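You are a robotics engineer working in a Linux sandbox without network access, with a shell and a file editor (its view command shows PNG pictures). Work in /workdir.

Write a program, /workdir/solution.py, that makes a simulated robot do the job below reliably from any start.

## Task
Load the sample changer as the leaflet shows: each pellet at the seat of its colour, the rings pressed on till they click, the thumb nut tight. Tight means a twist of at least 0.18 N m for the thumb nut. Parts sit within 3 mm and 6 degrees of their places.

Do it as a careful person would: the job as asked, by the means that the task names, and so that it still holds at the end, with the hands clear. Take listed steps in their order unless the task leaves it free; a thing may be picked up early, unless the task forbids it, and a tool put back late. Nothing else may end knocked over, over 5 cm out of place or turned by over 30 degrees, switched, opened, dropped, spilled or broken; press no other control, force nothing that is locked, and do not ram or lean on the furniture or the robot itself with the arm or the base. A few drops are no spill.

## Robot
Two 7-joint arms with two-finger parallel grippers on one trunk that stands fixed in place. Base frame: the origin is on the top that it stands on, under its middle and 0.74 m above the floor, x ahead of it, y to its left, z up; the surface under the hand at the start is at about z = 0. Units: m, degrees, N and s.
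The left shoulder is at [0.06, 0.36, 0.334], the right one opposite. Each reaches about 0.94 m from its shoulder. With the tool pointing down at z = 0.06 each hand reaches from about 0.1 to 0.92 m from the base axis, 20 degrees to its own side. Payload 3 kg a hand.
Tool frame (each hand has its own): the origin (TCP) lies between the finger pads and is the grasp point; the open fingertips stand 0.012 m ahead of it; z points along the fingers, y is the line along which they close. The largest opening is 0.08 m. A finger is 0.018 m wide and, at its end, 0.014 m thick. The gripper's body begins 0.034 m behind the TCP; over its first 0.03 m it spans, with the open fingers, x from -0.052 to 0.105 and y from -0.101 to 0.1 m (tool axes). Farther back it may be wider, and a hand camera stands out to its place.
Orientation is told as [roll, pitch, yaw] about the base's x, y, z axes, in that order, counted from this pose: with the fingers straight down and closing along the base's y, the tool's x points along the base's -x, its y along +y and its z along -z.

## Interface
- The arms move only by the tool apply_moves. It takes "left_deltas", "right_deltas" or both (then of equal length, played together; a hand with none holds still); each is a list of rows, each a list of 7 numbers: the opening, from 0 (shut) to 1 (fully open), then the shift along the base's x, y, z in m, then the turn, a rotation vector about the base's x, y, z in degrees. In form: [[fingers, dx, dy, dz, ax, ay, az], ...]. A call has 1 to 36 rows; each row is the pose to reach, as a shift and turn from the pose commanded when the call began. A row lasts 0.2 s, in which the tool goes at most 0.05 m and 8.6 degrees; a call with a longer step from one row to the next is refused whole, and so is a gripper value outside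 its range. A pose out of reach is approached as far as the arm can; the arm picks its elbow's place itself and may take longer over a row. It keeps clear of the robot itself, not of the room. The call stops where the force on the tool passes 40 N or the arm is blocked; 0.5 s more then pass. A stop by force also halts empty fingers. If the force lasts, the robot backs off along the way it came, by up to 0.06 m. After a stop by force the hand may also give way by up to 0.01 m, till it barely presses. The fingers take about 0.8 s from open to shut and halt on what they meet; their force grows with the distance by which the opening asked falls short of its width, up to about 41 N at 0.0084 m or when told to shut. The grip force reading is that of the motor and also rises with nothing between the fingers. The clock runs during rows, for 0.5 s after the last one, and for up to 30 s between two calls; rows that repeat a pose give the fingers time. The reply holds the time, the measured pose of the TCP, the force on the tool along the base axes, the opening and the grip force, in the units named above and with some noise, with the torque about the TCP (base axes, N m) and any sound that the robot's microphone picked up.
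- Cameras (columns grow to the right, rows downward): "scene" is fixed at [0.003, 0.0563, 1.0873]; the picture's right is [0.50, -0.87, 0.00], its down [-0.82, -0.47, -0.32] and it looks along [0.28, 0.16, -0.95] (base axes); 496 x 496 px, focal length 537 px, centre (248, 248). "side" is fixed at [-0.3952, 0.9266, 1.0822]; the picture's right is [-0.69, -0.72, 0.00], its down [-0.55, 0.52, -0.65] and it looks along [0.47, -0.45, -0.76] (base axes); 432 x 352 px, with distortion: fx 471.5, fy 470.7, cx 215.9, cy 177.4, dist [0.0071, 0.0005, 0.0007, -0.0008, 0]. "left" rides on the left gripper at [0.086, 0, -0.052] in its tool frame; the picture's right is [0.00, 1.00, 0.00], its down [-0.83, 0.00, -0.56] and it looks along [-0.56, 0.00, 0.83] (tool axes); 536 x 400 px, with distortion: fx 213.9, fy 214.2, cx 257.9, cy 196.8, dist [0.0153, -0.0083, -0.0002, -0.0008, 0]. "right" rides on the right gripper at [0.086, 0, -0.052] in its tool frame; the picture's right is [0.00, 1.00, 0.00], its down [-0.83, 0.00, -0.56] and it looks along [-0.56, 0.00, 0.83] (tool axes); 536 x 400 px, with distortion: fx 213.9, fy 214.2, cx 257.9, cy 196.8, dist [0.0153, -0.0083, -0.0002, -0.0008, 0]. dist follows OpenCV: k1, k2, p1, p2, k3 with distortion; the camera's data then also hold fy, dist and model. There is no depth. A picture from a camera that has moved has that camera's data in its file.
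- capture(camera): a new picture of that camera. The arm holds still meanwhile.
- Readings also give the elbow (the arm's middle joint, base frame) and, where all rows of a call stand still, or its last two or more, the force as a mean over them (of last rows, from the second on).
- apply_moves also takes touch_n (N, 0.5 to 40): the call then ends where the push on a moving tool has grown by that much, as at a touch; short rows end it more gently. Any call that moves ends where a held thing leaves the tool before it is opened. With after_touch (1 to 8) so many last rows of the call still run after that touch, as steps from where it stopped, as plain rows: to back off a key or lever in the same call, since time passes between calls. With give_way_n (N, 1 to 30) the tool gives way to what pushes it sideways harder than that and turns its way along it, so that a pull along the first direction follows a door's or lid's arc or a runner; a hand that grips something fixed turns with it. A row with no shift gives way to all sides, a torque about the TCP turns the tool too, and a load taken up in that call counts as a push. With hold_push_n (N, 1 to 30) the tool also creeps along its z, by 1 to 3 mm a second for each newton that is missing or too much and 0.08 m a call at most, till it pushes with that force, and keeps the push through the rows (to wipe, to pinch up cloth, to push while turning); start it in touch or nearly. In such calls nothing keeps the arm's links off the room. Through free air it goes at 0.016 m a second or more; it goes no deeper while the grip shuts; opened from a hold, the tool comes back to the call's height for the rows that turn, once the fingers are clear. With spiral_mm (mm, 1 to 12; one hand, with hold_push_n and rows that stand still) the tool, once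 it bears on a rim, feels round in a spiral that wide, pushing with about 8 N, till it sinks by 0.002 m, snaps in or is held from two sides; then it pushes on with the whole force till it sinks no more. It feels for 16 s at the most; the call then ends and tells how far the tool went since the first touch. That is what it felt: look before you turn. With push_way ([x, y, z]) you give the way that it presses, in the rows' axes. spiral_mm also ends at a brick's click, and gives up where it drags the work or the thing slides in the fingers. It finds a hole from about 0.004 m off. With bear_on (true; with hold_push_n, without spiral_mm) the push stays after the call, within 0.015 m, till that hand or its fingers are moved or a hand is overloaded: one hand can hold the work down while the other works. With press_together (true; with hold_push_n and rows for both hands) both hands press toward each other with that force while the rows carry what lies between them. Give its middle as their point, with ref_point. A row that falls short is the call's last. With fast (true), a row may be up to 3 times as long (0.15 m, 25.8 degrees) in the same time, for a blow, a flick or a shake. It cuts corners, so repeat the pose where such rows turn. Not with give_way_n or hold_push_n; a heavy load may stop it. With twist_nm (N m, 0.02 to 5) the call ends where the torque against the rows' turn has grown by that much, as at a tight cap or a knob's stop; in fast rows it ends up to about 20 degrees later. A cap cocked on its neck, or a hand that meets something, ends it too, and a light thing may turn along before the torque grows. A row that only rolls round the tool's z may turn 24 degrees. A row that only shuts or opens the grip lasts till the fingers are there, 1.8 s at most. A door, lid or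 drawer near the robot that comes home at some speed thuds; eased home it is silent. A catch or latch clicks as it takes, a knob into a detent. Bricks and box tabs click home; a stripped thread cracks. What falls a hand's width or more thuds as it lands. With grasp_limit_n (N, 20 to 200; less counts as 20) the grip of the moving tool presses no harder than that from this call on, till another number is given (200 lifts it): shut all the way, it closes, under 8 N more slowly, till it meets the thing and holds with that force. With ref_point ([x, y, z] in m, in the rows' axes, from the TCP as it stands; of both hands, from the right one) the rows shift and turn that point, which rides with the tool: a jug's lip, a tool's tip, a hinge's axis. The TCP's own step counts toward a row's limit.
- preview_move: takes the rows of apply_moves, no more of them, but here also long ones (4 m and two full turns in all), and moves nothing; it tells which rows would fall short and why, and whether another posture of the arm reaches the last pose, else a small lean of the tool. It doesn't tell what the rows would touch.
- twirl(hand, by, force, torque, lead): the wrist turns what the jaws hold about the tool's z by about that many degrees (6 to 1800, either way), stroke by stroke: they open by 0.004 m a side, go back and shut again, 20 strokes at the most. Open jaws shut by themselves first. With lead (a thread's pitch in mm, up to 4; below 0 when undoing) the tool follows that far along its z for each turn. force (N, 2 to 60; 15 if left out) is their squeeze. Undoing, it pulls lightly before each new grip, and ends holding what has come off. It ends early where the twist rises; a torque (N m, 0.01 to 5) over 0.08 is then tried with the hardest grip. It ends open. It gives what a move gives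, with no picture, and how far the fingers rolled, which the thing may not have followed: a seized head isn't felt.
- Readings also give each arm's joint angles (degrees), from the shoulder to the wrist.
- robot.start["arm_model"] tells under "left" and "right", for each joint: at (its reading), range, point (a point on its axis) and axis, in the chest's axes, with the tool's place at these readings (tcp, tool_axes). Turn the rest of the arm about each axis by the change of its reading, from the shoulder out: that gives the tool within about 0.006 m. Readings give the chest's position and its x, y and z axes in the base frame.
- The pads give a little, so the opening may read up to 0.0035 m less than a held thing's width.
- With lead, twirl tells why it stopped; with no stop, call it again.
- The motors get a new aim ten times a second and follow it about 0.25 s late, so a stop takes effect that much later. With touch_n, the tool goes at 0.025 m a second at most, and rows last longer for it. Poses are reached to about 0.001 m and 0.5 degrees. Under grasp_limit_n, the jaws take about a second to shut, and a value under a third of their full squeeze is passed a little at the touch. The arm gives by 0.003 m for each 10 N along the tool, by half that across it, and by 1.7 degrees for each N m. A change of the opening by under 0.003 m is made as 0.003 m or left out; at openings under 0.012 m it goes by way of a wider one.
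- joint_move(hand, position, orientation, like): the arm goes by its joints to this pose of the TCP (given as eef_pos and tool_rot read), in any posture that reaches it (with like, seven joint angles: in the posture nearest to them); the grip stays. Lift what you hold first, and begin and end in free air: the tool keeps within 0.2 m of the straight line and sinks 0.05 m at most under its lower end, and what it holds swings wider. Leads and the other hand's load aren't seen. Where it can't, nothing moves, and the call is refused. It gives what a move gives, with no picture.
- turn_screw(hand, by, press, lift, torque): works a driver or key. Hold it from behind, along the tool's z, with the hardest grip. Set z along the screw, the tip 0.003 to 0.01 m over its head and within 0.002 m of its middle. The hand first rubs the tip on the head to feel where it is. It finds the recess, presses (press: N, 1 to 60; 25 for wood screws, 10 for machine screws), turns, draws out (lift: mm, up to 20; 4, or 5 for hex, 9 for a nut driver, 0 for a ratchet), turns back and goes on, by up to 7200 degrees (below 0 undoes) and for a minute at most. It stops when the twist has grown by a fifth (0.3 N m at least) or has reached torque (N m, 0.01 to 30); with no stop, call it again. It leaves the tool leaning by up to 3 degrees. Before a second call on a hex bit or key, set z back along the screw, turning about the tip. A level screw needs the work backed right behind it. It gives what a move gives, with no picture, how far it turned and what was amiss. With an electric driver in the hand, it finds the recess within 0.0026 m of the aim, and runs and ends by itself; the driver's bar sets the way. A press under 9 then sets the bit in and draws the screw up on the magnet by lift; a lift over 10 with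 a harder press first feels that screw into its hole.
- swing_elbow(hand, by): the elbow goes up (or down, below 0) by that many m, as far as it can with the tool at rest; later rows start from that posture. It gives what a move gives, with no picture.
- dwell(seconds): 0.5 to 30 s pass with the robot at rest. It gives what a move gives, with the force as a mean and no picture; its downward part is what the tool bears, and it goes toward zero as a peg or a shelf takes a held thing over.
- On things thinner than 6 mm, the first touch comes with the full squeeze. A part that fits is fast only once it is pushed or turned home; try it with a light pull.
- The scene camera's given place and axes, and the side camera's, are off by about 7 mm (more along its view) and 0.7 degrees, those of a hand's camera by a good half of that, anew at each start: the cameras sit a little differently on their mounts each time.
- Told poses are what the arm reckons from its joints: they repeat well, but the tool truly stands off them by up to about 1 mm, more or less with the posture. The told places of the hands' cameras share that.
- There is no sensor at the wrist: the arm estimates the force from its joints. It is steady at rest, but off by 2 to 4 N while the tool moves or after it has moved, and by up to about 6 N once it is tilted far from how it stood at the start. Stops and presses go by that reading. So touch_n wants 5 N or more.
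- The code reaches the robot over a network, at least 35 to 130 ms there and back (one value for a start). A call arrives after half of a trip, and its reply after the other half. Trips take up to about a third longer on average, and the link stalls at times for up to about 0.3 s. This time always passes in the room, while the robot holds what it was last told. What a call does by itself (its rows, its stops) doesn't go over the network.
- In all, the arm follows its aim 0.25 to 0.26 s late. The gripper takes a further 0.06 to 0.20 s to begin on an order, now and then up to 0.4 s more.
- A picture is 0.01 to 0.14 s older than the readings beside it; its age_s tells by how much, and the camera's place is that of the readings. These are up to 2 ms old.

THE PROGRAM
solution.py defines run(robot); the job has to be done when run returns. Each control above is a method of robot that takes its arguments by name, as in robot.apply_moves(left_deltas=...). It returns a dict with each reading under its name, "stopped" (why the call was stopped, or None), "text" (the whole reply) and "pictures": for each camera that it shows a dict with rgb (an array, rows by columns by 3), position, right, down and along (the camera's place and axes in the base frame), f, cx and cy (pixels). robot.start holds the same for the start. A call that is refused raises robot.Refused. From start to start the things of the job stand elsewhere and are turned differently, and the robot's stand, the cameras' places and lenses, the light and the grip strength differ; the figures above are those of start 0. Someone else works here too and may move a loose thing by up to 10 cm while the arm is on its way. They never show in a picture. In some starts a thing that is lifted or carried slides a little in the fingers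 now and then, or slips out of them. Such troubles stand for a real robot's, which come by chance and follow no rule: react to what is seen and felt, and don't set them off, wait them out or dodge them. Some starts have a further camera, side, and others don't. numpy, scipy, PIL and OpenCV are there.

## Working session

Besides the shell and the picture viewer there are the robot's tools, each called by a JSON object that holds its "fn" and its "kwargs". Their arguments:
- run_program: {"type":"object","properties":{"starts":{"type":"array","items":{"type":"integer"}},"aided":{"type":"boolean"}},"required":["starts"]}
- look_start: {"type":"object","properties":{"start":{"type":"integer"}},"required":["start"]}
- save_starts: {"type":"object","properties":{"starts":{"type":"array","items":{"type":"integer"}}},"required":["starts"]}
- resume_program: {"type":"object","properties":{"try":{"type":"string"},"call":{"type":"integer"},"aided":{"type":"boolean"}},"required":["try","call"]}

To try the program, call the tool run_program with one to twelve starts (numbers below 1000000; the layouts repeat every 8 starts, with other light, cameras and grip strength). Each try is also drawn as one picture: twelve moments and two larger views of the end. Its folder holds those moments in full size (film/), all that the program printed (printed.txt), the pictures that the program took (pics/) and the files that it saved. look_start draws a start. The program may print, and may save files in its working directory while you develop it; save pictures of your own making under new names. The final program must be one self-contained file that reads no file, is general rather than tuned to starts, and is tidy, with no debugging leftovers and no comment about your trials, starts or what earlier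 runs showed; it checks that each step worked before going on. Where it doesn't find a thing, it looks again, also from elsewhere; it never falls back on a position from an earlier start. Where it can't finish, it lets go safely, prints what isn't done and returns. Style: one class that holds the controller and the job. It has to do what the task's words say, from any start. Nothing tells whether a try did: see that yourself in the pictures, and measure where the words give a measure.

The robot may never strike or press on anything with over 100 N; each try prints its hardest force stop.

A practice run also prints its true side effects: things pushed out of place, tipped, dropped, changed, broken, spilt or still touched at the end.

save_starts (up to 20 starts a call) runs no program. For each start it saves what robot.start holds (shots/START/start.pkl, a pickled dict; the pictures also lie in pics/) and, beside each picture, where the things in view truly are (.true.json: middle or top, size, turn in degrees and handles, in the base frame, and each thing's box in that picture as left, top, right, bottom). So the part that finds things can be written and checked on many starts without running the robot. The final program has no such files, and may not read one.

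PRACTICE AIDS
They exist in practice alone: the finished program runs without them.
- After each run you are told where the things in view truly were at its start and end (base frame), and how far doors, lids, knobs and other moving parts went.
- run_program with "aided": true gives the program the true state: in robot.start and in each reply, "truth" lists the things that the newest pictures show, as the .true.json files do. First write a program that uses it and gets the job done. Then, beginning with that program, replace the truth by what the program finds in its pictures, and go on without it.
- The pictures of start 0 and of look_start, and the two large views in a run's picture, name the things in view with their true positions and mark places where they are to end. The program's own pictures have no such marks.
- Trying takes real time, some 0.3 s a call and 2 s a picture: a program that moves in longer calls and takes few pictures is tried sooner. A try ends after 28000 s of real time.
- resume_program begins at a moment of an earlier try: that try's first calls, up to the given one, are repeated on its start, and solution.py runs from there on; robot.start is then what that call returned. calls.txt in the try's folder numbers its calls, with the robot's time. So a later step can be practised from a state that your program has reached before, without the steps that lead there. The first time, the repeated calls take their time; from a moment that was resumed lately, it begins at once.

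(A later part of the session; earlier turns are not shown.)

```bash
cd /workdir && cat src/d_stray.py src/a_const.py src/a_init.py
```

```text
    # ---------------------------------------------------------------- parts that have gone astray

    def unexplained(self, view):
        """A view in which the edges of all known things count as hidden, with a blurred twin for coarse searches."""
        def strokes(rims, width):
            mask = np.zeros(view.clear.shape, np.uint8)
            for col, row in self.project(view, np.vstack(rims)).round().astype(int):
                cv2.circle(mask, (int(col), int(row)), width, 1, -1)
            return mask

        centre, covered = np.r_[self.changer.pose[:2], 0], "cover" in self.sites[STUD]
        rims = [centre + self.circle(PLATE_RADIUS, PLATE_TOP, 600)[0]]
        rims += [centre + self.circle(0.003, z, 12)[0] for z in np.arange(PLATE_TOP, STUD_TOP, 0.001)]
        rims += [centre + self.circle(COVER_RADIUS, SHAPES["cover"].rest + 0.002, 600)[0]] * covered
        for site, kinds in enumerate(self.sites):
            for kind in kinds:
                foot = self.place_of(kind, site)
                rims.append(foot + self.part_outline(kind, view.pos - foot, 5)[0])
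        seats = [seat + self.circle(radius, z, 200)[0] for seat in self.seat_centres(self.changer.pose)
                 for radius in (SEAT_INNER, SEAT_OUTER) for z in (PLATE_TOP, SEAT_TOP)]
        coloured = maximum_filter(self.hue_and_chroma(view.smooth)[1] > 0.3, 7)
        known = strokes(rims, 2) | (strokes(seats, 3) & coloured)
        for part in self.parts:
            shape = SHAPES[part.kind]
            hull = np.vstack([part.foot + self.circle(shape.radius + 0.002 + part.error / 2, z)[0]
                              for z in (0, shape.height)])
            cv2.fillConvexPoly(known, cv2.convexHull(self.project(view, hull).astype(np.int32)), 1)
        pixels = np.stack(np.meshgrid(np.arange(known.shape[1]), np.arange(known.shape[0])), -1)
        known |= self.behind_leaflet(view, view.pos + self.rays(view, pixels)).reshape(known.shape)
        view = Bag(**vars(view) | {"clear": view.clear * (1 - known), "whole": view})
        view.foreign = view.clear * (1 - self.table_pixels(view))
        soft = cv2.GaussianBlur(np.dstack([view.flow.real, view.flow.imag]), (0, 0), 1.2)
        view.soft = Bag(**vars(view) | {"flow": soft.view(np.complex64)[..., 0]})
        return view

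    def odd_spots(self, view):
        """Places round which a view's edges run all ways, as they do round a part, the plainest first."""
        field = view.flow * abs(view.flow) * view.clear
        points = self.grid(view.pos, 0.5, 0.004, 0.03)
        layers = cv2.GaussianBlur(np.dstack([abs(field), field.real, field.imag]), (0, 0), 2.5)
        layers = self.sample(layers, self.project(view, points))
        layers[~self.on_table(points)] = 0
        layers = cv2.GaussianBlur(cv2.blur(layers, (11, 11)), (0, 0), 2)
        grain = self.grain(view, points)
        energy = (layers[..., 0] - np.hypot(layers[..., 1], layers[..., 2])) / np.maximum(grain, 0.0008) * 0.001
        energy[(grain > 0.0035) | self.under_robot(points.reshape(-1, 3)).reshape(grain.shape)] = 0
        spots = []
        while len(spots) < 12 and energy.max() > 0.008:
            spots.append(points.reshape(-1, 3)[energy.argmax()])
            energy[np.linalg.norm(points - spots[-1], axis=2) < 0.026] = 0
        return spots

    @staticmethod
    def at_height(view, point, z):
        """The place at another height that a view shows in line with a point."""
        return view.pos + (point - view.pos) * (view.pos[2] - z) / (view.pos[2] - point[2])

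    def lying_outline(self, view, kind, lie):
        """The edges that show of a part, counted from its middle; a lie is that middle and a rotation vector.

        The points are spread evenly in the picture, so that a rim which is seen edge on counts only once.
        """
        half, turn = SHAPES[kind].height / 2 * UP, Rotation.from_rotvec(lie[3:]).as_matrix()
        points, directions = self.part_outline(kind, (view.pos - lie[:3]) @ turn + half, 2)
        cells = (self.project(view, lie[:3] + (points - half) @ turn.T) / 3).round()
        keep = np.unique(cells @ [1, 1000], return_index=True)[1]
        return points[keep] - half, directions[keep]

    def lie_score(self, view, kind, lie, shifts=0):
        turn = Rotation.from_rotvec(lie[3:]).as_matrix()
        points, directions = self.lying_outline(view, kind, lie)
        return self.agreement(view, lie[:3] + points @ turn.T, directions @ turn.T, shifts)

    def cup_bonus(self, view, kind, lie):
        """A cup that mirrors the table has faint edges; so it counts whether one shows as a lone grey patch."""
        rim = self.circle(SHAPES[kind].radius, 0)[0] @ view.rot.T
        inner, outer = (self.sample(view.foreign, self.project(view, lie[:3] + share * rim)).mean()
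                        for share in (0.4, 1.4))
        return (0.35 * max(inner - 3 * outer, 0) - 0.15 * (self.past_plate(kind, lie)[1] > 0)) * (kind == "cup")

    @staticmethod
    def middle_height(kind, tilt):
        """How far a part's middle is above its lowest point."""
        return SHAPES[kind].radius * np.sin(tilt) + SHAPES[kind].height / 2 * abs(np.cos(tilt))

    def past_plate(self, kind, middle):
        """How far a part's middle is beyond the changer's plate, and how far its outermost rim is."""
        beyond = np.linalg.norm(middle[:2] - self.changer.pose[:2]) - PLATE_RADIUS
        return beyond, beyond - self.span(kind)

    def lies_at(self, view, kind, spot):
        """The best few matches for a part that lies near a spot, on the table or on the changer, with their lies."""
        half = np.clip(0.02 / self.grain(view, spot), 9, 27)
        shifts = self.grid((0, 0), half, 1.8, 0).reshape(-1, 1, 3)[..., :2]
        highest = self.changer_columns()[1:, 3].max(initial=PLATE_TOP)
        found = []
        for base in np.arange(0, highest + 0.01, 0.0155):
            tilts = np.arange(0, 37 if kind == "cover" else 181, 18) if base else SHAPES[kind].tilts
            for tilt in np.radians(tilts):
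                middle = self.at_height(view, spot, base + self.middle_height(kind, tilt))
                beyond, clear = self.past_plate(kind, middle)
                if (base > 0 and clear > 0) or (base < PLATE_TOP and beyond < -0.005):
                    continue
                for turn in tilt * self.circle(1, 0, 1 + round((17 if base else 35) * np.sin(tilt)))[0]:
                    scores = self.lie_score(view.soft, kind, np.r_[middle, turn], shifts)
                    found.append((scores.max(), shifts[scores.argmax(), 0], middle, turn))
        found.sort(key=lambda each: -each[0])
        return [(score, np.r_[self.at_height(view, view.pos + self.rays(view, self.project(view, middle) + shift)[0],
                                             middle[2]), turn]) for score, shift, middle, turn in found[:6]]

    def has_colour(self, view, lost, lie):
        """Whether what a view shows where a part would lie has its colour; half of a cup may mirror the table."""
        points = Rotation.from_rotvec(lie[3:]).apply(self.lying_outline(view, lost.kind, lie)[0])
        face, ground = (self.sample(view.smooth, self.project(view, lie[:3] + share * points)) for share in (0.75, 1.8))
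        if lost.kind == "cup":
            face = face[np.argsort(self.hue_and_chroma(face)[1])[:len(face) // 2 + 1]]
        name = self.colour_name(lost.kind, face, ground)
        return name is not None and (lost.kind != "pellet" or name == lost.colour)

    def guess_lies(self, view, lost):
        """The matches for a lost part in one view, each with that view and its lie."""
        return [(score + self.cup_bonus(view, lost.kind, lie), view, lie) for spot in self.odd_spots(view)
                for score, lie in self.lies_at(view, lost.kind, spot)
                if self.has_colour(view, lost, lie) and (cdist([lie[:3]], lost.duds) > 0.025).all()
                and not self.under_robot(lie[None]).any()]

    def find_stray(self, views, kind):
        """Of the guesses that some views hold, the one that all bear out best, or None if none is good enough."""
        guesses, strays = [guess for view in views for guess in view.guesses], []
        for _, view, lie in sorted(guesses, key=lambda guess: -guess[0])[:30]:
            borne = len(views) > 1 and self.past_plate(kind, lie)[1] < 0
            rises = np.arange(-0.012, 0.0201, 0.002) if borne else [0]
            lies = [np.r_[self.at_height(view, lie[:3], lie[2] + rise), lie[3:]] for rise in rises]
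            strays.append(self.settle_on(views, kind, max(lies, key=lambda lie: sum(
                self.lie_score(each.soft, kind, lie) for each in views))))
        if not strays:
            return None
        best = max(strays, key=lambda stray: stray.score)
        over = (Rotation.from_rotvec(best.lie[3:]) * Rotation.from_rotvec([np.pi, 0, 0])).as_rotvec()
        best = max(best, self.settle_on(views, kind, np.r_[best.lie[:3], over]), key=lambda stray: stray.score)
        return best if best.score > 0.85 * SHAPES[kind].least else None

    def settle_on(self, views, kind, lie):
        """A stray part as it fits some views best near a lie; it scores less where nothing would bear it."""
        def image_of(view, lie, points):
            return self.project(view, lie[:3] + Rotation.from_rotvec(lie[3:]).apply(points))

        lie, support, _ = self.fit(views, lambda view, lie: self.lying_outline(view, kind, lie), image_of, lie,
                                   [0.003] * 3 + [0.15] * 3, (4, 3, 2, 1.5))
        axis = Rotation.from_rotvec(lie[3:]).apply(UP)
        if kind in EITHER_WAY_UP and axis[2] < 0:
            axis = -axis
        tilt = np.arccos(axis[2].clip(-1, 1))
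        base = lie[2] - self.middle_height(kind, tilt)
        beyond, clear = self.past_plate(kind, lie)
        amiss = max(PLATE_TOP * (beyond < -0.015) - base, (base - CARD_TOP) * (clear > 0.003), 0.002) - 0.002
        scores = sorted(self.lie_score(view, kind, lie) for view in views)
        bonus = np.mean([self.cup_bonus(view, kind, lie) for view in views])
        return Bag(kind=kind, lie=lie, axis=axis, tilt=tilt, base=base,
                   score=(np.mean(scores[-2:]) + np.mean(scores) + support) / 3 + bonus - 30 * amiss)
# Balls for one finger, with y counted from its pad: a coarse set to plan with, a close one to mask pictures.
FINGER_BALLS = np.array([[0, 0.007, 0.002, 0.0115], [0, 0.01, -0.012, 0.013], [0, 0.02, -0.027, 0.017]])
FINGER_OUTLINE = np.array(
    [[x, 0.0075, z, 0.009] for x in (-0.004, 0.004) for z in (0.007, -0.002, -0.009)]
    + [[x, y, z, 0.012] for x in (-0.004, 0.004) for y, z in ((0.014, -0.017), (0.022, -0.027), (0.03, -0.036))])
# The stand between the arms with its mast, and the foot of an arm as seen from below its shoulder.
STAND_BALLS = np.array(
    [[0, 0, 0, 0.052], [0, 0, 0.026, 0.053], [0, 0, 0.05, 0.046], [0, 0, 0.075, 0.033], [-0.076, 0, 0.103, 0.03]]
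    + [[x, y, 0.095, 0.017] for x in np.linspace(-0.088, 0.064, 9) for y in (-0.013, 0.013)]
    + [[-0.207 * (z - 0.1), 0, z, 0.021] for z in np.arange(0.11, 0.86, 0.02)] + [[-0.13, 0, 0.93, 0.09]])
FOOT_BALLS = np.array([[0, 0, z, max(0.064, 0.075 - 0.11 * z)] for z in np.arange(0, 0.34, 0.033)]
                      + [[x, y, 0.02, 0.066] for x in (-0.05, -0.095) for y in (-0.035, 0.035)]
                      + [[-0.06, 0, 0.06, 0.07]])
# The robot by itself keeps a wider berth: these balls round a hand stay out of those round either arm's foot.
HAND_BERTH = np.array(
    [[0, y, -0.0476, 0.0272] for y in np.linspace(-0.0816, 0.0816, 7)] + [[0.088, 0, -0.0726, 0.028]]
    + [[x, 0, z, 0.0563] for x, z in ((-0.0036, -0.06), (0.002, -0.1), (0.0025, -0.15))]
    + [[0, side * y, z, size] for side in (1, -1) for y, z, size in ((0.0645, -0.116, 0.038), (0.046, -0.0025, 0.024))])
FOOT_BERTH = np.array([[x, 0, z, 0.102] for x, z in ((0, 0.076), (0, 0.127), (-0.05, 0.07), (-0.09, 0.05))])

TABLE_SIZE = (0.85, 1.36)
TABLE_TINT = 0.33
LEAFLET_SIZE = (0.42, 0.148, 0.262)
EDGE_FLOOR = 0.2

PLATE_RADIUS, PLATE_TOP, SEAT_TOP, STUD_TOP = 0.09, 0.0303, 0.035, 0.091
SEAT_CIRCLE, SEAT_INNER, SEAT_OUTER = 0.061, 0.0203, 0.0255
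HUES = {"red": 3, "yellow": 48, "green": 135, "blue": 215, "purple": 283}
# The parts in the leaflet's order, each as it stands: its size, the height of the grasp point, the heights of
# its foot when in place and where it can first meet a rim, a radius at which its top shows its colour, the height
# of its wall, the least match that counts, the tilts in degrees at which it can rest on the table, and the rims
# that show from above and from below: radius, height, and the side that shows (0 all, 1 near, -1 far).
SHAPES = {
    "cup": Bag(radius=0.02, height=0.02, grasp=0.0185, rest=0.0303, entry=SEAT_TOP, face=0.007, wall=0.014,
               least=0.5, tilts=(0, 90, 112, 180),
               rims=[(0.0175, 0.0197, 0), (0.01345, 0.0196, 0), (0.01345, 0.016, -1), (0.0173, 0.014, 1),
                     (0.0199, 0.0141, 1), (0.0198, 0.0007, 1)],
               under=[(0.0198, 0.0003, 0), (0.0175, 0.0195, 1)]),
    "pellet": Bag(radius=0.013, height=0.012, grasp=0.0175, rest=0.0463, entry=0.0503, face=0.007, wall=0.012,
                  least=0.75, tilts=(0, 90), rims=[(0.0127, 0.0116, -1), (0.0127, 0.0003, 1)],
                  under=[(0.0127, 0.0004, -1), (0.0127, 0.0117, 1)]),
    "ring": Bag(radius=0.021, height=0.017, grasp=0.016, rest=0.0435, entry=0.0503, face=0.0158, wall=0.017,
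                least=0.66, tilts=(0, 90, 180),
                rims=[(0.02095, 0.0169, 0), (0.0104, 0.0169, 0), (0.021, 0.0006, 1)],
                under=[(0.021, 0.0002, 0), (0.0185, 0.0002, 0), (0.0104, 0.016, 0), (0.021, 0.0164, 1)]),
    "spacer": Bag(radius=0.011, height=0.034, grasp=0.032, rest=0.0303, entry=STUD_TOP, face=0.008, wall=0.034,
                  least=0.6, tilts=(0, 90), rims=[(0.0109, 0.034, 0), (0.00425, 0.0334, 0), (0.011, 0.0008, 1)],
                  under=[(0.0109, 0, 0), (0.00425, 0.0006, 0), (0.011, 0.0332, 1)]),
    "cover": Bag(radius=0.0158, height=0.018, grasp=0.018, rest=0.0643, entry=STUD_TOP, face=0.0105, wall=0.018,
                 least=0.6, tilts=(0,), rims=[(0.01575, 0.018, 0), (0.0045, 0.018, 0), (0.0158, 0.004, 1)],
                 under=[(0.0045, 0, 0), (0.088, 0, 0)]),
    "nut": Bag(radius=0.015, height=0.019, grasp=0.016, rest=0.0823, entry=STUD_TOP, face=0.007, wall=0.016,
               least=0.7, tilts=(0, 90, 180), rims=[(0.0129, 0.019, 0), (0.0147, 0.0005, 1)],
               under=[(0.0147, 0.0003, 0), (0.0042, 0, 0), (0.0147, 0.016, 1)])}
EITHER_WAY_UP = ("pellet", "spacer")
SEATS, STUD = range(5), 5
COVER_RADIUS, CARD_TOP = 0.088, 0.006

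# The least room that an arm leaves to the wall, the leaflet, the stand, the other arm and the links near a shoulder.
WALL_MARGIN, LEAFLET_MARGIN, STAND_MARGIN, ARM_MARGIN, BODY_MARGIN = 0.04, 0.015, 0.005, 0.02, 0.011
FULL_OPENING, PICK_RISE, TOUCH_FORCE = 0.08, 0.055, 8
# How far a held part may lean in the hand and still be stood upright, and the least height of the TCP for that.
LEANS, LOWEST_TCP = np.radians([-54, 29]), 0.0185
SNAP_FORCE, THREAD_PITCH = 32, 0.00125
STUD_GRIP, STUD_OPENING, SLIDE_FORCE = np.array([0, 0, -0.074, 0]), 0.03, 30
# The twist for the nut keeps below what the pads can pass on with the grip that they have.
LEAST_TWIST, MOST_TWIST, TWIST_PER_SQUEEZE = 0.22, 0.3, 0.0088
PATIENCE = 45
JOINT_WEIGHTS = np.array([1, 1, 0.8, 0.8, 0.5, 0.5, 0.25])


class SampleChangerJob:
    """Controller and job."""

    def __init__(self, robot):
        self.robot = robot
        self.gains = {}
        self.table = self.leaflet = self.changer = None
        self.cells = self.unseen = self.bare = None
        self.random = np.random.default_rng(0)
        self.parts, self.missing, self.forgotten, self.disturbed = [], [], [], False
        self.hemmed, self.slid = None, np.zeros(3)
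        self.sites = [[] for _ in range(6)]
        self.tight = False
        self.clicks = 0
        start = robot.start
        self.arms = {}
        for name in HANDS:
            model = start["arm_model"][name]
            limits = np.radians(model["range"])
            shoulder = np.array(model["point"][0]) + start["chest position"]
            self.arms[name] = Bag(name=name, mirror=np.array([1, -1 if name == "left" else 1, 1.0]),
                                  shoulder=shoulder, low=limits[:, 0], high=limits[:, 1],
                                  foot=FOOT_BALLS + [shoulder[0], shoulder[1], 0, 0],
                                  calibration=np.zeros(6), calibrated=False, held=None, fingers=1.0,
                                  stations=None, lens=None, shunned=np.zeros((0, 7)))
        self.read(start)
        for arm in self.arms.values():
            picture = start["pictures"][arm.name]
            arm.mount_pos = arm.rot.T @ (np.array(picture["position"]) - arm.pos)
            arm.mount_rot = arm.rot.T @ self.camera_axes(picture)

    def read(self, reply):
        """Takes over the readings of a reply."""
        for name, arm in self.arms.items():
            if name + "_eef_pos" in reply:
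                arm.pos = np.array(reply[name + "_eef_pos"], float)
                arm.rot = Rotation.from_euler("xyz", reply[name + "_tool_rot"], degrees=True).as_matrix() @ TOOL_DOWN
                arm.q = np.radians(reply[name + "_joint angles"])
                arm.width = reply[name + "_gripper_width"]
                arm.squeeze = reply[name + "_grasp_force"]
        self.clicks += "snap" in str(reply.get("heard"))
        return reply
```

```bash
cd /workdir && cat src/d_find.py
```

```text
    # ---------------------------------------------------------------- fitting outlines

    def nearest_edges(self, view, pixels, normals, reach, rising=False):
        """The strongest edge within reach of each pixel along its normal, and its contrast.

        With rising, only steps from a deep colour to a pale one count.
        """
        offsets = np.arange(-reach - 1.5, reach + 1.6, 0.5)
        profile = self.sample(view.smooth, pixels[:, None] + normals[:, None] * offsets[:, None])
        if rising:
            profile = profile.min(2)
            steps = profile[:, 4:] - profile[:, :-4]
        else:
            steps = np.linalg.norm(profile[:, 4:] - profile[:, :-4], axis=2) / np.sqrt(3)
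        offsets, rows = offsets[2:-2], np.arange(len(pixels))
        peaks = (steps[:, 1:-1] >= steps[:, 2:]) & (steps[:, 1:-1] > steps[:, :-2])
        best = 1 + (peaks * steps[:, 1:-1] * np.exp(-0.7 * (offsets[1:-1] / reach) ** 2)).argmax(1)
        before, peak, after = steps[rows, best - 1], steps[rows, best], steps[rows, best + 1]
        shift = offsets[best] + 0.25 * ((before - after) / np.minimum(before - 2 * peak + after, -1e-6)).clip(-1, 1)
        found = pixels + normals * shift[:, None]
        floor = 3 + 0.04 * profile.reshape(len(pixels), -1).mean(1)
        contrast = np.where(peaks[rows, best - 1] & (self.sample(view.clear, found) > 0.99), peak, 0)
        return found, (contrast / floor - 1).clip(0, 1)

    def fit(self, views, outline, image_of, guess, spread, reaches, rising=False):
        """Fits a model's parameters to the edges in some views.

        outline(view, parameters) gives the model's edge points and their directions in its own frame,
        image_of(view, parameters, points) their pixels; spread is how far each parameter may be off.
        Returns the parameters, the share of the visible outline that lies on edges, and their errors.
        """
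        guess, spread = np.array(guess, float), np.array(spread, float)
        best = guess
        for reach in reaches:
            matches, seen = [], 0
            for view in views:
                points, directions = outline(view, best)
                pixels = image_of(view, best, points)
                along = image_of(view, best, points + 1e-3 * directions) - pixels
                normals = along[:, ::-1] * [-1, 1] / (np.linalg.norm(along, axis=1)[:, None] + 1e-9)
                found, weights = self.nearest_edges(view, pixels, normals, reach, rising)
                telling = (self.sample(view.glare, pixels) < 0.5) | (weights > 0)
                seen += ((self.sample(view.clear, pixels) > 0.99) & telling).sum()
                use = weights > 0
                matches.append((view, points[use], found[use], normals[use], weights[use]))
            weights = np.concatenate([match[4] for match in matches])

            def misses(parameters):
                return np.concatenate([((image_of(view, parameters, points) - found) * normals).sum(1)
                                       for view, points, found, normals, _ in matches])

            scale = max(0.35, reach / 4)
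            for _ in range(4):
                miss = misses(best)
                slopes = np.stack([(misses(best + step) - miss) * 1e3 for step in np.diag(spread) * 1e-3], 1)
                trust = weights / (1 + (miss / scale) ** 2) / (9 * scale ** 2)
                normal = slopes.T @ (slopes * trust[:, None]) + np.eye(len(best))
                best = best - spread * np.linalg.solve(normal, slopes.T @ (trust * miss) + (best - guess) / spread)
        support = (weights * (abs(misses(best)) < 0.8)).sum() / max(seen, 20)
        return best, support, spread * np.sqrt(np.diag(np.linalg.inv(normal)))

    @staticmethod
    def circle(radius, z, count=48):
        """Points of a level circle about the origin, and their anticlockwise directions."""
        angles = np.linspace(0, 2 * np.pi, count, endpoint=False)
        out = np.c_[np.cos(angles), np.sin(angles), np.zeros(count)]
        return out * radius + z * UP, np.cross(UP, out)

    @staticmethod
    def screened(eye, points, columns):
        """Whether upright cylinders (x, y, radius, top) stand between an eye and the points."""
        columns = np.reshape(columns, (-1, 4))
        sight = eye - points
        rise = (columns[:, 3] - points[:, 2:]) / np.maximum(sight[:, 2:], 1e-6)
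        offsets = columns[:, :2] - points[:, None, :2]
        nearest = np.einsum("nck,nk->nc", offsets, sight[:, :2]) / ((sight[:, :2] ** 2).sum(1)[:, None] + 1e-9)
        gaps = offsets - np.minimum(nearest.clip(0), rise)[..., None] * sight[:, None, :2]
        return ((rise > 0) & (np.linalg.norm(gaps, axis=2) < columns[:, 2])).any(1)

    @staticmethod
    def hue_and_chroma(rgb):
        rgb = np.asarray(rgb, np.float32)
        hsv = cv2.cvtColor(rgb.reshape(-1, 1, 3), cv2.COLOR_RGB2HSV).reshape(rgb.shape)
        return hsv[..., 0], hsv[..., 1] * hsv[..., 2] / (hsv[..., 2] + 10)

    @staticmethod
    def hue_gaps(hue):
        return abs((np.asarray(hue)[..., None] - list(HUES.values()) + 180) % 360 - 180)

    # ---------------------------------------------------------------- the changer

    def seat_centres(self, pose=(0, 0, 0)):
        angles = pose[2] + np.arange(5) * 2 * np.pi / 5
        return np.c_[pose[0] + SEAT_CIRCLE * np.cos(angles), pose[1] + SEAT_CIRCLE * np.sin(angles), np.zeros(5)]

    def changer_columns(self, pose=(0, 0, 0), without=None):
        """The stud and what the changer holds so far, as upright cylinders (x, y, radius, top)."""
        columns = [[pose[0], pose[1], 0.004, STUD_TOP]]
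        for site, centre in zip(self.sites, [*self.seat_centres(pose), pose]):
            columns += [[centre[0], centre[1], SHAPES[kind].radius, SHAPES[kind].rest + SHAPES[kind].height]
                        for kind in site if kind != without]
        return np.array(columns)

    def changer_outline(self, view, pose):
        """The borders of the coloured seats that show, each running with the colour on its left."""
        eye = (view.pos - [pose[0], pose[1], 0]) @ self.turn("z", pose[2])
        points, directions = [], []
        for site, centre in zip(self.sites, self.seat_centres()):
            for radius, outward in [(SEAT_OUTER, 1)] + ([] if site else [(SEAT_INNER, -1)]):
                rim, along = self.circle(radius, 0)
                wall_shows = outward * ((eye - centre - rim) * rim).sum(1) > 0
                points.append(centre + rim + np.outer(np.where(wall_shows, PLATE_TOP, SEAT_TOP), UP))
                directions.append(outward * along)
        points, directions = np.vstack(points), np.vstack(directions)
        shows = ~self.screened(eye, points, self.changer_columns() + [0, 0, 0.0015, 0])
        return points[shows], directions[shows]

    def image_of_changer(self, view, pose, points):
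        return self.image_on_table(view, pose, points + pose[3] * UP)

    def fit_changer(self, view, pose, rough=False):
        """The changer's x, y, angle and apparent lift in one view, and the share of its outline that fits."""
        spread, reaches = ((0.005, 0.005, 0.05, 0.005), (5, 3, 2, 1.5)) if rough else (
            (0.002, 0.002, 0.02, 0.001), (3, 2, 1.5))
        pose, support, errors = self.fit([view], self.changer_outline, self.image_of_changer, pose, spread, reaches,
                                         rising=True)
        return pose, support * (errors[:2].max() < 0.4 * spread[0])

    def spot_changer(self, view, near=(0.3, 0), half=0.6):
        """Searches a view for five coloured rings round a middle; gives pose, support and colours, or None."""
        step = 0.002
        points = self.grid(near, half, step, SEAT_TOP - 0.002)
        pixels = self.project(view, points)
        usable = (self.sample(view.clear, pixels) > 0.99) & (self.grain(view, points) < 0.0045)
        usable &= self.on_table(points) & ~self.behind_leaflet(view, points)
        chroma = self.hue_and_chroma(self.sample(view.smooth, pixels))[1]
        radii = np.linalg.norm(self.grid((0, 0), 0.032, step, 0), axis=2)
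        band, around = (abs(radii - 0.023) < 0.0025), (abs(radii - 0.03) < 0.002)
        rings = cv2.filter2D(chroma, -1, (band / band.sum() - around / around.sum()).astype(np.float32))
        rings = maximum_filter(rings.clip(0, 0.25) * usable, 2)
        found = []
        for angle in np.radians(np.arange(0, 72, 3.0)):
            shifts = np.round(self.seat_centres((0, 0, angle))[:, :2] / step).astype(int)
            score = sum(np.roll(rings, (-dy, -dx), (0, 1)) for dx, dy in shifts)
            _, top, _, (col, row) = cv2.minMaxLoc(score)
            found.append((top, *points[row, col, :2], angle, 0.0))
        score, *pose = max(found)
        if score < 0.35:
            return None
        pose, support = self.fit_changer(view, pose, rough=True)
        rims = self.seat_centres()[:, None] + self.circle(0.023, SEAT_TOP)[0]
        pixels = self.image_of_changer(view, pose, rims)
        hue, chroma = self.hue_and_chroma(self.sample(view.smooth, pixels))
        weights = (chroma - 0.2).clip(0) * (self.sample(view.clear, pixels) > 0.99)
        votes = ((self.hue_gaps(hue) < 22) * weights[..., None]).mean(1)
        _, order = linear_sum_assignment(votes, maximize=True)
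        if support < 0.4 or (votes[np.arange(5), order] > 0.03).sum() < 4:
            return None
        return Bag(pose=pose, support=support, colours=[list(HUES)[i] for i in order])

    def calibrate(self, arm, views, pose):
        """Fits the hand camera's place on its mount together with the changer's pose; gives that pose."""
        def image_of(view, parameters, points):
            self.pose_camera(view, parameters[4:])
            return self.image_of_changer(view, parameters, points)

        both = np.r_[pose[:3], 0, arm.calibration]
        spread = np.r_[0.01, 0.01, 0.1, 1e-4, [0.005] * 3, [0.01] * 3]
        seats = self.seat_centres() + SEAT_TOP * UP
        first = least_squares(lambda change: np.concatenate(
            [(image_of(view, both + change * spread, seats) - view.seats).ravel() for view in views] + [change]),
            np.zeros(10), loss="soft_l1").x
        both, _, _ = self.fit(views, self.changer_outline, image_of, both + first * spread, spread, (2.5, 2, 1.5),
                              rising=True)
        arm.calibration = both[4:]
        for view in views:
            self.pose_camera(view, arm.calibration)
        return both[:4]

    # ---------------------------------------------------------------- loose parts

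    def part_outline(self, kind, eye, density=1):
        """The edges of a part that show from an eye, both counted from the middle of its foot."""
        shape = SHAPES[kind]
        distance = np.hypot(eye[0], eye[1]) + 1e-9
        points, directions = [], []
        for radius, z, side in shape.rims if eye[2] > shape.height / 2 else shape.under:
            rim, along = self.circle(radius, z, density * (20 + int(radius * 1500)))
            facing = (rim[:, :2] @ eye[:2] - radius ** 2) / radius
            shows = (side * facing > 0) | (side == 0)
            points.append(rim[shows])
            directions.append(along[shows])
        if distance > 1.5 * shape.radius:
            heights = np.arange(0.002, shape.wall - 0.001, 0.003 / density)
            for side in (1, -1):
                angle = np.arctan2(eye[1], eye[0]) + side * np.arccos(shape.radius / distance)
                points.append(np.outer(heights, UP) + shape.radius * np.array([np.cos(angle), np.sin(angle), 0]))
                directions.append(np.tile(UP, (len(heights), 1)))
        return np.vstack(points), np.vstack(directions)

    def agreement(self, view, points, directions, shifts=0):
        """How well the picture's edges run along outlines (last axis but one), from -1 to 1; shifts are in pixels."""
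        pixels = self.project(view, points)
        along = self.project(view, points + 1e-3 * directions) - pixels
        along = along[..., 0] + 1j * along[..., 1]
        clear = self.sample(view.clear, pixels + shifts)
        match = -(self.sample(view.flow, pixels + shifts) * np.conj(along / (abs(along) + 1e-9)) ** 2).real
        return (match * clear).sum(-1) / np.maximum(clear.sum(-1), 0.7 * clear.shape[-1])

    def in_sight(self, view, points, grain=0.0045):
        """Whether a view shows points near the table's top well enough to find parts there."""
        flat = points.reshape(-1, 3)
        good = (self.sample(view.clear, self.project(view, flat)) > 0.99) & (self.grain(view, flat) < grain)
        good &= self.on_table(flat) & ~self.behind_leaflet(view, flat) & ~self.under_robot(flat)
        if self.changer is not None:
            pose = self.changer.pose
            columns = np.vstack([[pose[0], pose[1], PLATE_RADIUS, SEAT_TOP], self.changer_columns(pose)])
            good[good] = ~self.screened(view.pos, flat[good], columns)
        return good.reshape(points.shape[:-1])

    def chances(self, view):
        """Per cell of the table, how likely a view is to reveal a part that stands there."""
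        return self.in_sight(view, self.cells) * ((0.005 - self.grain(view, self.cells)) / 0.003).clip(0, 0.9)

    def round_spots(self, view):
        """Places at the parts' height round which the edges run in circles."""
        step, level = 0.0016, 0.018
        shown = self.cells[self.in_sight(view, self.cells)]
        if not len(shown):
            return []
        low, high = shown.min(0) - 0.04, shown.max(0) + 0.04
        x, y = np.meshgrid(np.arange(low[0], high[0], step), np.arange(low[1], high[1], step))
        points = np.stack([x, y, np.full_like(x, level)], -1)
        pixels = self.project(view, points)
        floor = EDGE_FLOOR * step / self.grain(view, points).clip(0.7 * step, 2 * step)
        field = self.edge_field(self.sample(view.smooth, pixels), floor) * self.sample(view.clear, pixels)
        patch = self.grid((0, 0), 0.0256, step, 0) @ [1, 1j, 0]
        score = 0
        for radius in (0.0115, 0.014, 0.017, 0.0205):
            band = np.exp(-((abs(patch) - radius) / 0.0015) ** 2)
            kernel = band / band.sum() * np.exp(2j * np.angle(patch))
            score = np.maximum(score, cv2.filter2D(field.real, -1, kernel.real)
                               + cv2.filter2D(field.imag, -1, kernel.imag))
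        peaks = (score == maximum_filter(score, 9)) & (score > 0.27)
        spots = points[peaks][np.argsort(-score[peaks])]
        return spots[self.in_sight(view, spots)][:60]

    def colour_round(self, view, centre, radius):
        """The colours along a level circle, where the view shows it."""
        pixels = self.project(view, centre + self.circle(radius, 0, 24)[0])
        clear = self.sample(view.clear, pixels) > 0.5
        return self.sample(view.smooth, pixels[clear] if clear.any() else pixels)

    def colour_of(self, view, kind, foot):
        """The name of the colour that a part at this place has, or None if it can't be of that kind."""
        shape = SHAPES[kind]
        face = self.colour_round(view, foot + shape.height * UP, shape.face)
        middle = self.colour_round(view, foot + shape.height * UP, 0.001)
        bored = np.median(middle.mean(1)) < 0.88 * np.median(face.mean(1))
        name = self.colour_name(kind, face, self.colour_round(view, foot + 0.004 * UP, shape.radius + 0.011))
        return None if name == "grey" and bored == (kind == "cup") else name

    def colour_name(self, kind, face, ground):
        """The name of the colour that some pixels have before a ground, or None if that kind doesn't come in it."""
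        hue, chroma = self.hue_and_chroma(np.median(face, 0))
        if kind == "pellet":
            name = list(HUES)[self.hue_gaps(hue).argmin()]
            return name if self.hue_gaps(hue).min() < 28 and chroma > (0.38 if name == "blue" else 0.2) else None
        brightness = np.median(face.mean(1)) / (np.percentile(ground.mean(1), 65) + 1e-9)
        if kind in ("ring", "nut"):
            return "black" if brightness < 0.7 and chroma < 0.3 else None
        return "grey" if brightness > 0.5 and chroma < 0.24 else None

    def match_part(self, view, kind, foot, reach=3):
        """The best match for a kind of part within a few pixels of a place, or None."""
        grain = float(self.grain(view, foot))
        step = np.clip(grain, 0.0007, 0.0015)
        shifts = self.grid((0, 0), reach * step, step, 0).reshape(-1, 1, 3)
        points, directions = self.part_outline(kind, view.pos - foot)
        scores = self.agreement(view, foot + shifts + points, directions)
        foot = foot + shifts[scores.argmax(), 0]
        colour = self.colour_of(view, kind, foot) if scores.max() > 0.8 * SHAPES[kind].least else None
        if colour is None:
            return None
        return Bag(kind=kind, colour=colour, foot=foot, score=scores.max() - SHAPES[kind].least, missed=0,
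                   error=grain + self.camera_error(view))

    def camera_error(self, view):
        if view.name not in HANDS:
            return 0.018
        return 0.001 if self.arms[view.name].calibrated else 0.008

    def detect(self, view):
        """The loose parts that a view shows standing on the table or the card."""
        options = []
        for spot in self.round_spots(view):
            hue, chroma = self.hue_and_chroma(np.median(self.colour_round(view, spot - 0.012 * UP, 0.024), 0))
            on_card = not (chroma > 0.14 and abs(hue - HUES["blue"]) < 25)
            for kind, shape in SHAPES.items():
                base = CARD_TOP if kind == "pellet" and on_card else 0.0
                for level in (shape.height, min(shape.height, 0.018) - 0.005):
                    point = view.pos + (spot - view.pos) * (view.pos[2] - base - level) / (view.pos[2] - spot[2])
                    options.append(self.match_part(view, kind, point - level * UP))
        parts = []
        for part in sorted((part for part in options if part and part.score > 0),
                           key=lambda part: -part.score - SHAPES[part.kind].least):
            if not any(self.overlap(part, other) for other in parts):
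                parts.append(part)
        return parts

    @staticmethod
    def overlap(part, other):
        apart = np.linalg.norm(part.foot[:2] - other.foot[:2])
        return apart < SHAPES[part.kind].radius + SHAPES[other.kind].radius - 0.003

    def take_stock(self, view):
        """Brings the list of loose parts up to date with a view."""
        seen = self.detect(view)
        self.unseen *= 1 - self.chances(view)
        costs = np.array([[(np.linalg.norm(old.foot[:2] - new.foot[:2]) + 0.012 * (old.kind != new.kind))
                           / (0.022 + old.error + new.error) for new in seen] for old in self.parts])
        costs = costs.reshape(len(self.parts), len(seen))
        pairs = {i: j for i, j in zip(*linear_sum_assignment(costs.clip(0, 1))) if costs[i, j] < 1}
        for i, old in enumerate(self.parts):
            if i in pairs:
                new = seen[pairs[i]]
                moved = np.linalg.norm(old.foot[:2] - new.foot[:2]) > 2 * (old.error + new.error)
                if new.error < 1.2 * old.error or moved:
                    vars(old).update(vars(new))
            elif self.in_sight(view, old.foot + self.circle(0.025 + old.error, 0.012, 10)[0], 0.0028).all():
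                old.missed += 1
        self.parts = [part for part in self.parts if part.missed < 2
                      and np.linalg.norm(part.foot[:2] - self.changer.pose[:2]) > PLATE_RADIUS]
        self.parts += [new for j, new in enumerate(seen) if j not in pairs.values()
                       and not any(self.overlap(new, old) and old.error < new.error for old in self.parts)]

    def fit_part(self, views, kind, foot, spread=(0.002, 0.002, 0.0007)):
        """The middle of an upright part's foot by its edges, and the share of its outline that fits."""
        foot, support, _ = self.fit(views, lambda view, foot: self.part_outline(kind, view.pos - foot),
                                    lambda view, foot, points: self.project(view, foot + points),
                                    foot, spread, (3, 2, 1.5))
        return foot, support

    def locate(self, view, kind, foot, reach):
        """Like fit_part, for a part that may be some way off: of the best few matches, the one that fits best."""
        shifts = self.grid((0, 0), reach, 0.0008, 0)
        points, directions = self.part_outline(kind, view.pos - foot)
        scores = self.agreement(view, foot + shifts[:, :, None] + points, directions)
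        peaks = scores == maximum_filter(scores, 3)
        fits = [self.fit_part([view], kind, foot + shift) for shift in shifts[peaks][np.argsort(-scores[peaks])[:3]]]
        return max(fits, key=lambda fit: fit[1] + self.agreement(view, fit[0] + points, directions))

    def held_points(self, grip, points):
        """A held part's points as seen from the TCP, in axes that are level while the tool points down.

        A grip is the middle of the part's foot in those axes, and its lean about the jaws' line.
        """
        grip = np.asarray(grip)
        return points @ np.swapaxes(self.turn("y", grip[..., 3]), -1, -2) + grip[..., None, :3]

    def measure_grip(self, view, held):
        """How a part sits between the fingers, and the share of its outline that fits.

        A slide along the part's axis is the likely change; any other has to fit clearly better.
        """
        view = self.close_up(view)
        level = view.tool_rot @ TOOL_DOWN

        def outline(_, grip):
            eye = ((view.pos - view.tool_pos) @ level - grip[:3]) @ self.turn("y", grip[3])
            return self.part_outline(held.kind, eye)

        def image_of(_, grip, points):
            return self.project(view, view.tool_pos + self.held_points(grip, points) @ level.T)

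        def best_of(grips, spread):
            placed = self.held_points(grips, points) @ level.T
            ahead = self.held_points(grips, points + directions) @ level.T
            scores = self.agreement(view, view.tool_pos + placed, ahead - placed)
            scores -= np.linalg.norm((grips - held.grip) * [12, 0, 12, 0.4], axis=1)
            grip, support, _ = self.fit([view], outline, image_of, grips[scores.argmax()], spread, (2, 1.5))
            return grip, support

        points, directions = outline(view, held.grip)
        down = np.r_[self.turn("y", held.grip[3]) @ -UP, 0]
        slid = best_of(held.grip + np.outer(np.arange(0, 0.009, 0.0005), down), (0.0003, 0.0007, 0.0003, 0.003))
        turned = best_of(np.array([[*(self.turn("y", lean) @ held.grip[:3] + [x, 0, z]), held.grip[3] + lean]
                                   for lean in np.radians([0, -4, 4, -8, 8, -12, 12, -17, 17, -23, 23])
                                   for x, z, _ in self.grid((0, 0), 0.009, 0.001, 0).reshape(-1, 3)]),
                         (0.001, 0.0007, 0.001, 0.03))
        return turned if turned[1] > slid[1] + 0.22 else slid
```

```bash
cd /workdir && cat t46.py t48.py; ls runs/041_start1006/pics | head -8; cat runs/041_start1006/pics/$(ls runs/041_start1006/pics | grep json | sed -n 20p); grep -n capture runs/041_start1006/calls.txt | awk '{printf "%s:%s ", $1, $2}' | sed 's/[0-9]*:\([0-9]*\):/\1@/g' | fold -w 200 | head -20
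```

```text
import json,cv2,numpy as np,sys
ims=[]
run=sys.argv[1]; P=np.array([float(x) for x in sys.argv[2].split(',')]); h=int(sys.argv[3]); s=int(sys.argv[4])
import glob
for n in sys.argv[5:]:
    f=glob.glob(f'runs/{run}/pics/{int(n):03d}_*.json')[0]; d=json.load(open(f)); im=cv2.imread(f[:-4]+'png')
    v=P-np.array(d['position']); z=v@d['along']; c=int(d['cx']+d['f']*(v@d['right'])/z); r=int(d['cy']+d['f']*(v@d['down'])/z)
    im=np.pad(im,((h,h),(h,h),(0,0)))[r:r+2*h,c:c+2*h]; im=cv2.resize(im,None,fx=s,fy=s,interpolation=cv2.INTER_CUBIC); cv2.putText(im,n,(5,20),0,.7,(0,255,255),2); ims.append(im)
while len(ims)%3: ims.append(ims[0]*0)
cv2.imwrite('tmp/a.png',np.vstack([np.hstack(ims[i:i+3]) for i in range(0,len(ims),3)]))
from rp import *
import json
J,m=state('038_start302',600); J.robot=Bag(Refused=RuntimeError); J.gains={}
for a in J.arms.values(): a.held=None
def load(run,n):
    f=glob.glob(f'runs/{run}/pics/{n:03d}_*.json')[0]; d=json.load(open(f)); d['rgb']=cv2.imread(f[:-4]+'png')[...,::-1].copy()
    name='x'+f.split('_')[-1]
    if name not in J.gains: J.gains[name]=J.white_balance(cv2.imread(f'runs/{run}/pics/000_'+f.split('_')[-1][:-4]+'png')[...,::-1].copy())
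    v=J.make_view(name,d); v.clear[:]=1; v.rgb=d['rgb']; return v
if __name__=='__main__':
  J.sites=[['cup','pellet','ring']]*5+[[]]
  for n in (616,625,645,654,658,662,667,671,675):
    v=load('040_start1006',n); s=J.spot_changer(v,J.changer.pose,.1)
    pose,sup=J.fit_changer(v,s.pose); out=[]
    c=J.image_of_changer(v,pose,np.array([[0,0,PLATE_TOP]]))[0]; r=J.rays(v,c[None])[0]; P=v.pos+r*(PLATE_TOP-v.pos[2])/r[2]
    g=v.glare.copy()
    for gl in (0*g,g):
        v.glare=gl
        out.append(max(J.fit_part([v],'spacer',P+dz*UP,(.0005,.0005,.002))[1] for dz in (-.004,-.002,0,.002,.004)))
    print(n,pose.round(3),round(sup,2),np.round(out,2),np.percentile(v.rgb[int(c[1])-30:int(c[1])+30,int(c[0])-30:int(c[0])+30].min(2),[10,30,50,70,90]))
000_left.json
000_left.png
000_right.json
000_right.png
000_scene.json
000_scene.png
000_side.json
000_side.png
{"position": [0.2691, 0.1911, 0.1969], "right": [-0.685, 0.7285, -0.0009], "down": [0.5997, 0.5646, 0.567], "along": [0.4137, 0.3879, -0.8237], "f": 213.9, "cx": 257.9, "cy": 196.8, "fy": 214.2, "dist": [0.0153, -0.0083, -0.0002, -0.0008, 0], "model": "radial", "age_s": 0.039}5@6.7 9@12.2 13@17.2 14@17.4 15@17.6 18@21.7 23@30.8 27@37.3 28@37.5 29@37.7 33@53.2 36@58.4 39@63.0 43@72.0 52@89.0 55@94.9 61@110.1 66@121.8 71@129.2 75@134.9 81@146.2 86@155.0 90@160.7 97@169.3 104
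@178.8 110@188.8 114@195.2 122@207.9 129@217.2 135@225.7 142@235.7 146@241.4 154@253.3 158@261.9 162@272.2 174@293.4 190@322.9 196@338.7 201@353.1 210@367.9 219@386.0 226@401.0 230@411.6 234@421.0 238
@428.3 244@438.9 248@450.7 255@478.1 258@485.5 262@492.0 268@502.4 273@515.1 278@526.7 283@535.5 287@547.2 294@565.7 299@578.6 304@586.7 308@596.5 312@606.4 316@614.0 320@621.3 323@626.3 326@631.9 330
@638.7 334@644.3 343@657.7 350@666.9 357@677.1 361@682.8 370@698.2 378@714.0 386@735.8 393@753.5 397@759.1 402@764.4 409@773.8 412@776.9 423@795.0 426@800.0 429@803.8 433@808.7 436@812.6 439@816.7 443
@826.2 446@831.0 449@836.0 460@859.6 465@867.5 471@877.7 479@892.4 484@901.2 488@909.3 494@918.0 499@926.1 504@937.8 509@948.5 516@960.1 525@974.7 533@989.1 540@1001.9 544@1013.3 548@1025.8 555@1044.5
 560@1058.4 570@1074.5 582@1094.4 589@1110.0 596@1126.5 600@1136.5 610@1156.2 620@1172.4 633@1194.6 640@1209.3 647@1225.9 651@1237.2 655@1247.5 661@1259.3 666@1269.1 670@1274.8 676@1283.9 683@1293.6 6
88@1301.2 692@1306.8 697@1312.5 704@1322.3 709@1329.9 713@1335.5 718@1342.0 725@1352.0 732@1364.8 736@1371.2 744@1382.2 751@1391.2 757@1399.4 761@1405.0 770@1417.7 777@1426.1 785@1436.7 789@1442.3 799
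@1455.7 806@1464.8 816@1481.3 820@1488.0 825@1497.9 829@1503.5 837@1515.9 846@1529.4 851@1537.2 855@1542.9 860@1549.3 869@1563.2 878@1581.1 882@1586.7 894@1607.4 898@1620.0 904@1634.8 911@1647.9 921@1
676.4 925@1682.0 937@1702.1 947@1722.3 954@1762.5 963@1777.9 968@1795.0 972@1800.6 977@1806.1 986@1820.0 994@1834.1 1002@1846.2 1010@1857.7 1018@1871.7 1025@1882.3 1034@1897.1 1038@1902.9 1043@1909.0 
1047@1914.6 1053@1921.1 1063@1941.5 1067@1945.8 1071@1954.0 1074@1959.1 1078@1964.0 1081@1967.9 1084@1972.8 1091@1985.9 1096@1992.3 1100@1998.4 1104@2012.7 1112@2029.9 1115@2036.2 1119@2042.5 1124@205
2.4 1128@2069.5 1134@2087.8 1139@2100.5 1143@2111.4 1147@2120.9 1151@2126.6 1159@2137.6 1168@2152.8 1175@2167.2 1182@2178.6 1196@2207.5 1200@2213.2 1209@2226.8 1212@2230.6 1217@2240.8 1220@2244.2 1223
@2247.0 1226@2250.2 1230@2257.0 1235@2266.1 1244@2278.5 1249@2289.9 1257@2306.9 1261@2312.5 1271@2341.5 1274@2345.4 1277@2349.8 1280@2354.7 1284@2359.4 1290@2369.4 1294@2376.8 1298@2385.9 1302@2392.4 
1305@2395.1 1308@2398.5 1311@2401.9 1314@2404.6 1317@2408.0 1320@2412.1 1323@2415.2 1327@2422.0 1332@2432.0 1335@2436.1 1338@2439.9 1344@2448.6 1347@2452.3 1351@2457.5 1357@2465.2 1360@2468.7 1364@247
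3.9 1369@2481.2 1373@2487.0 1377@2493.2 1382@2503.6 1386@2508.2 1389@2511.5 1394@2522.4 1397@2525.7 1401@2530.9 1405@2535.2 1413@2546.4 1417@2552.1 1427@2567.6 1431@2573.0 1439@2587.9 1442@2591.3 1445
@2594.8 1449@2600.1 1455@2611.6 1459@2624.0 1462@2629.4 1469@2647.5 1473@2656.0 1476@2660.2 1483@2673.6 1486@2677.0 1490@2686.2 1494@2693.3 1498@2697.8 1501@2702.6 1504@2707.8 1509@2715.4 1512@2718.8 
1515@2723.4 1518@2726.4 1522@2732.8 1525@2736.1 1530@2745.7 1533@2751.2 1536@2755.9 1540@2760.7 1544@2767.6 1547@2771.3 1553@2781.8 1557@2786.5 1560@2791.8 1563@2794.8 1567@2802.5 1570@2805.6 1574@281
0.3 1585@2827.5 1589@2833.1 1598@2845.4 1606@2860.9 1610@2864.3 1629@3153.4 
```

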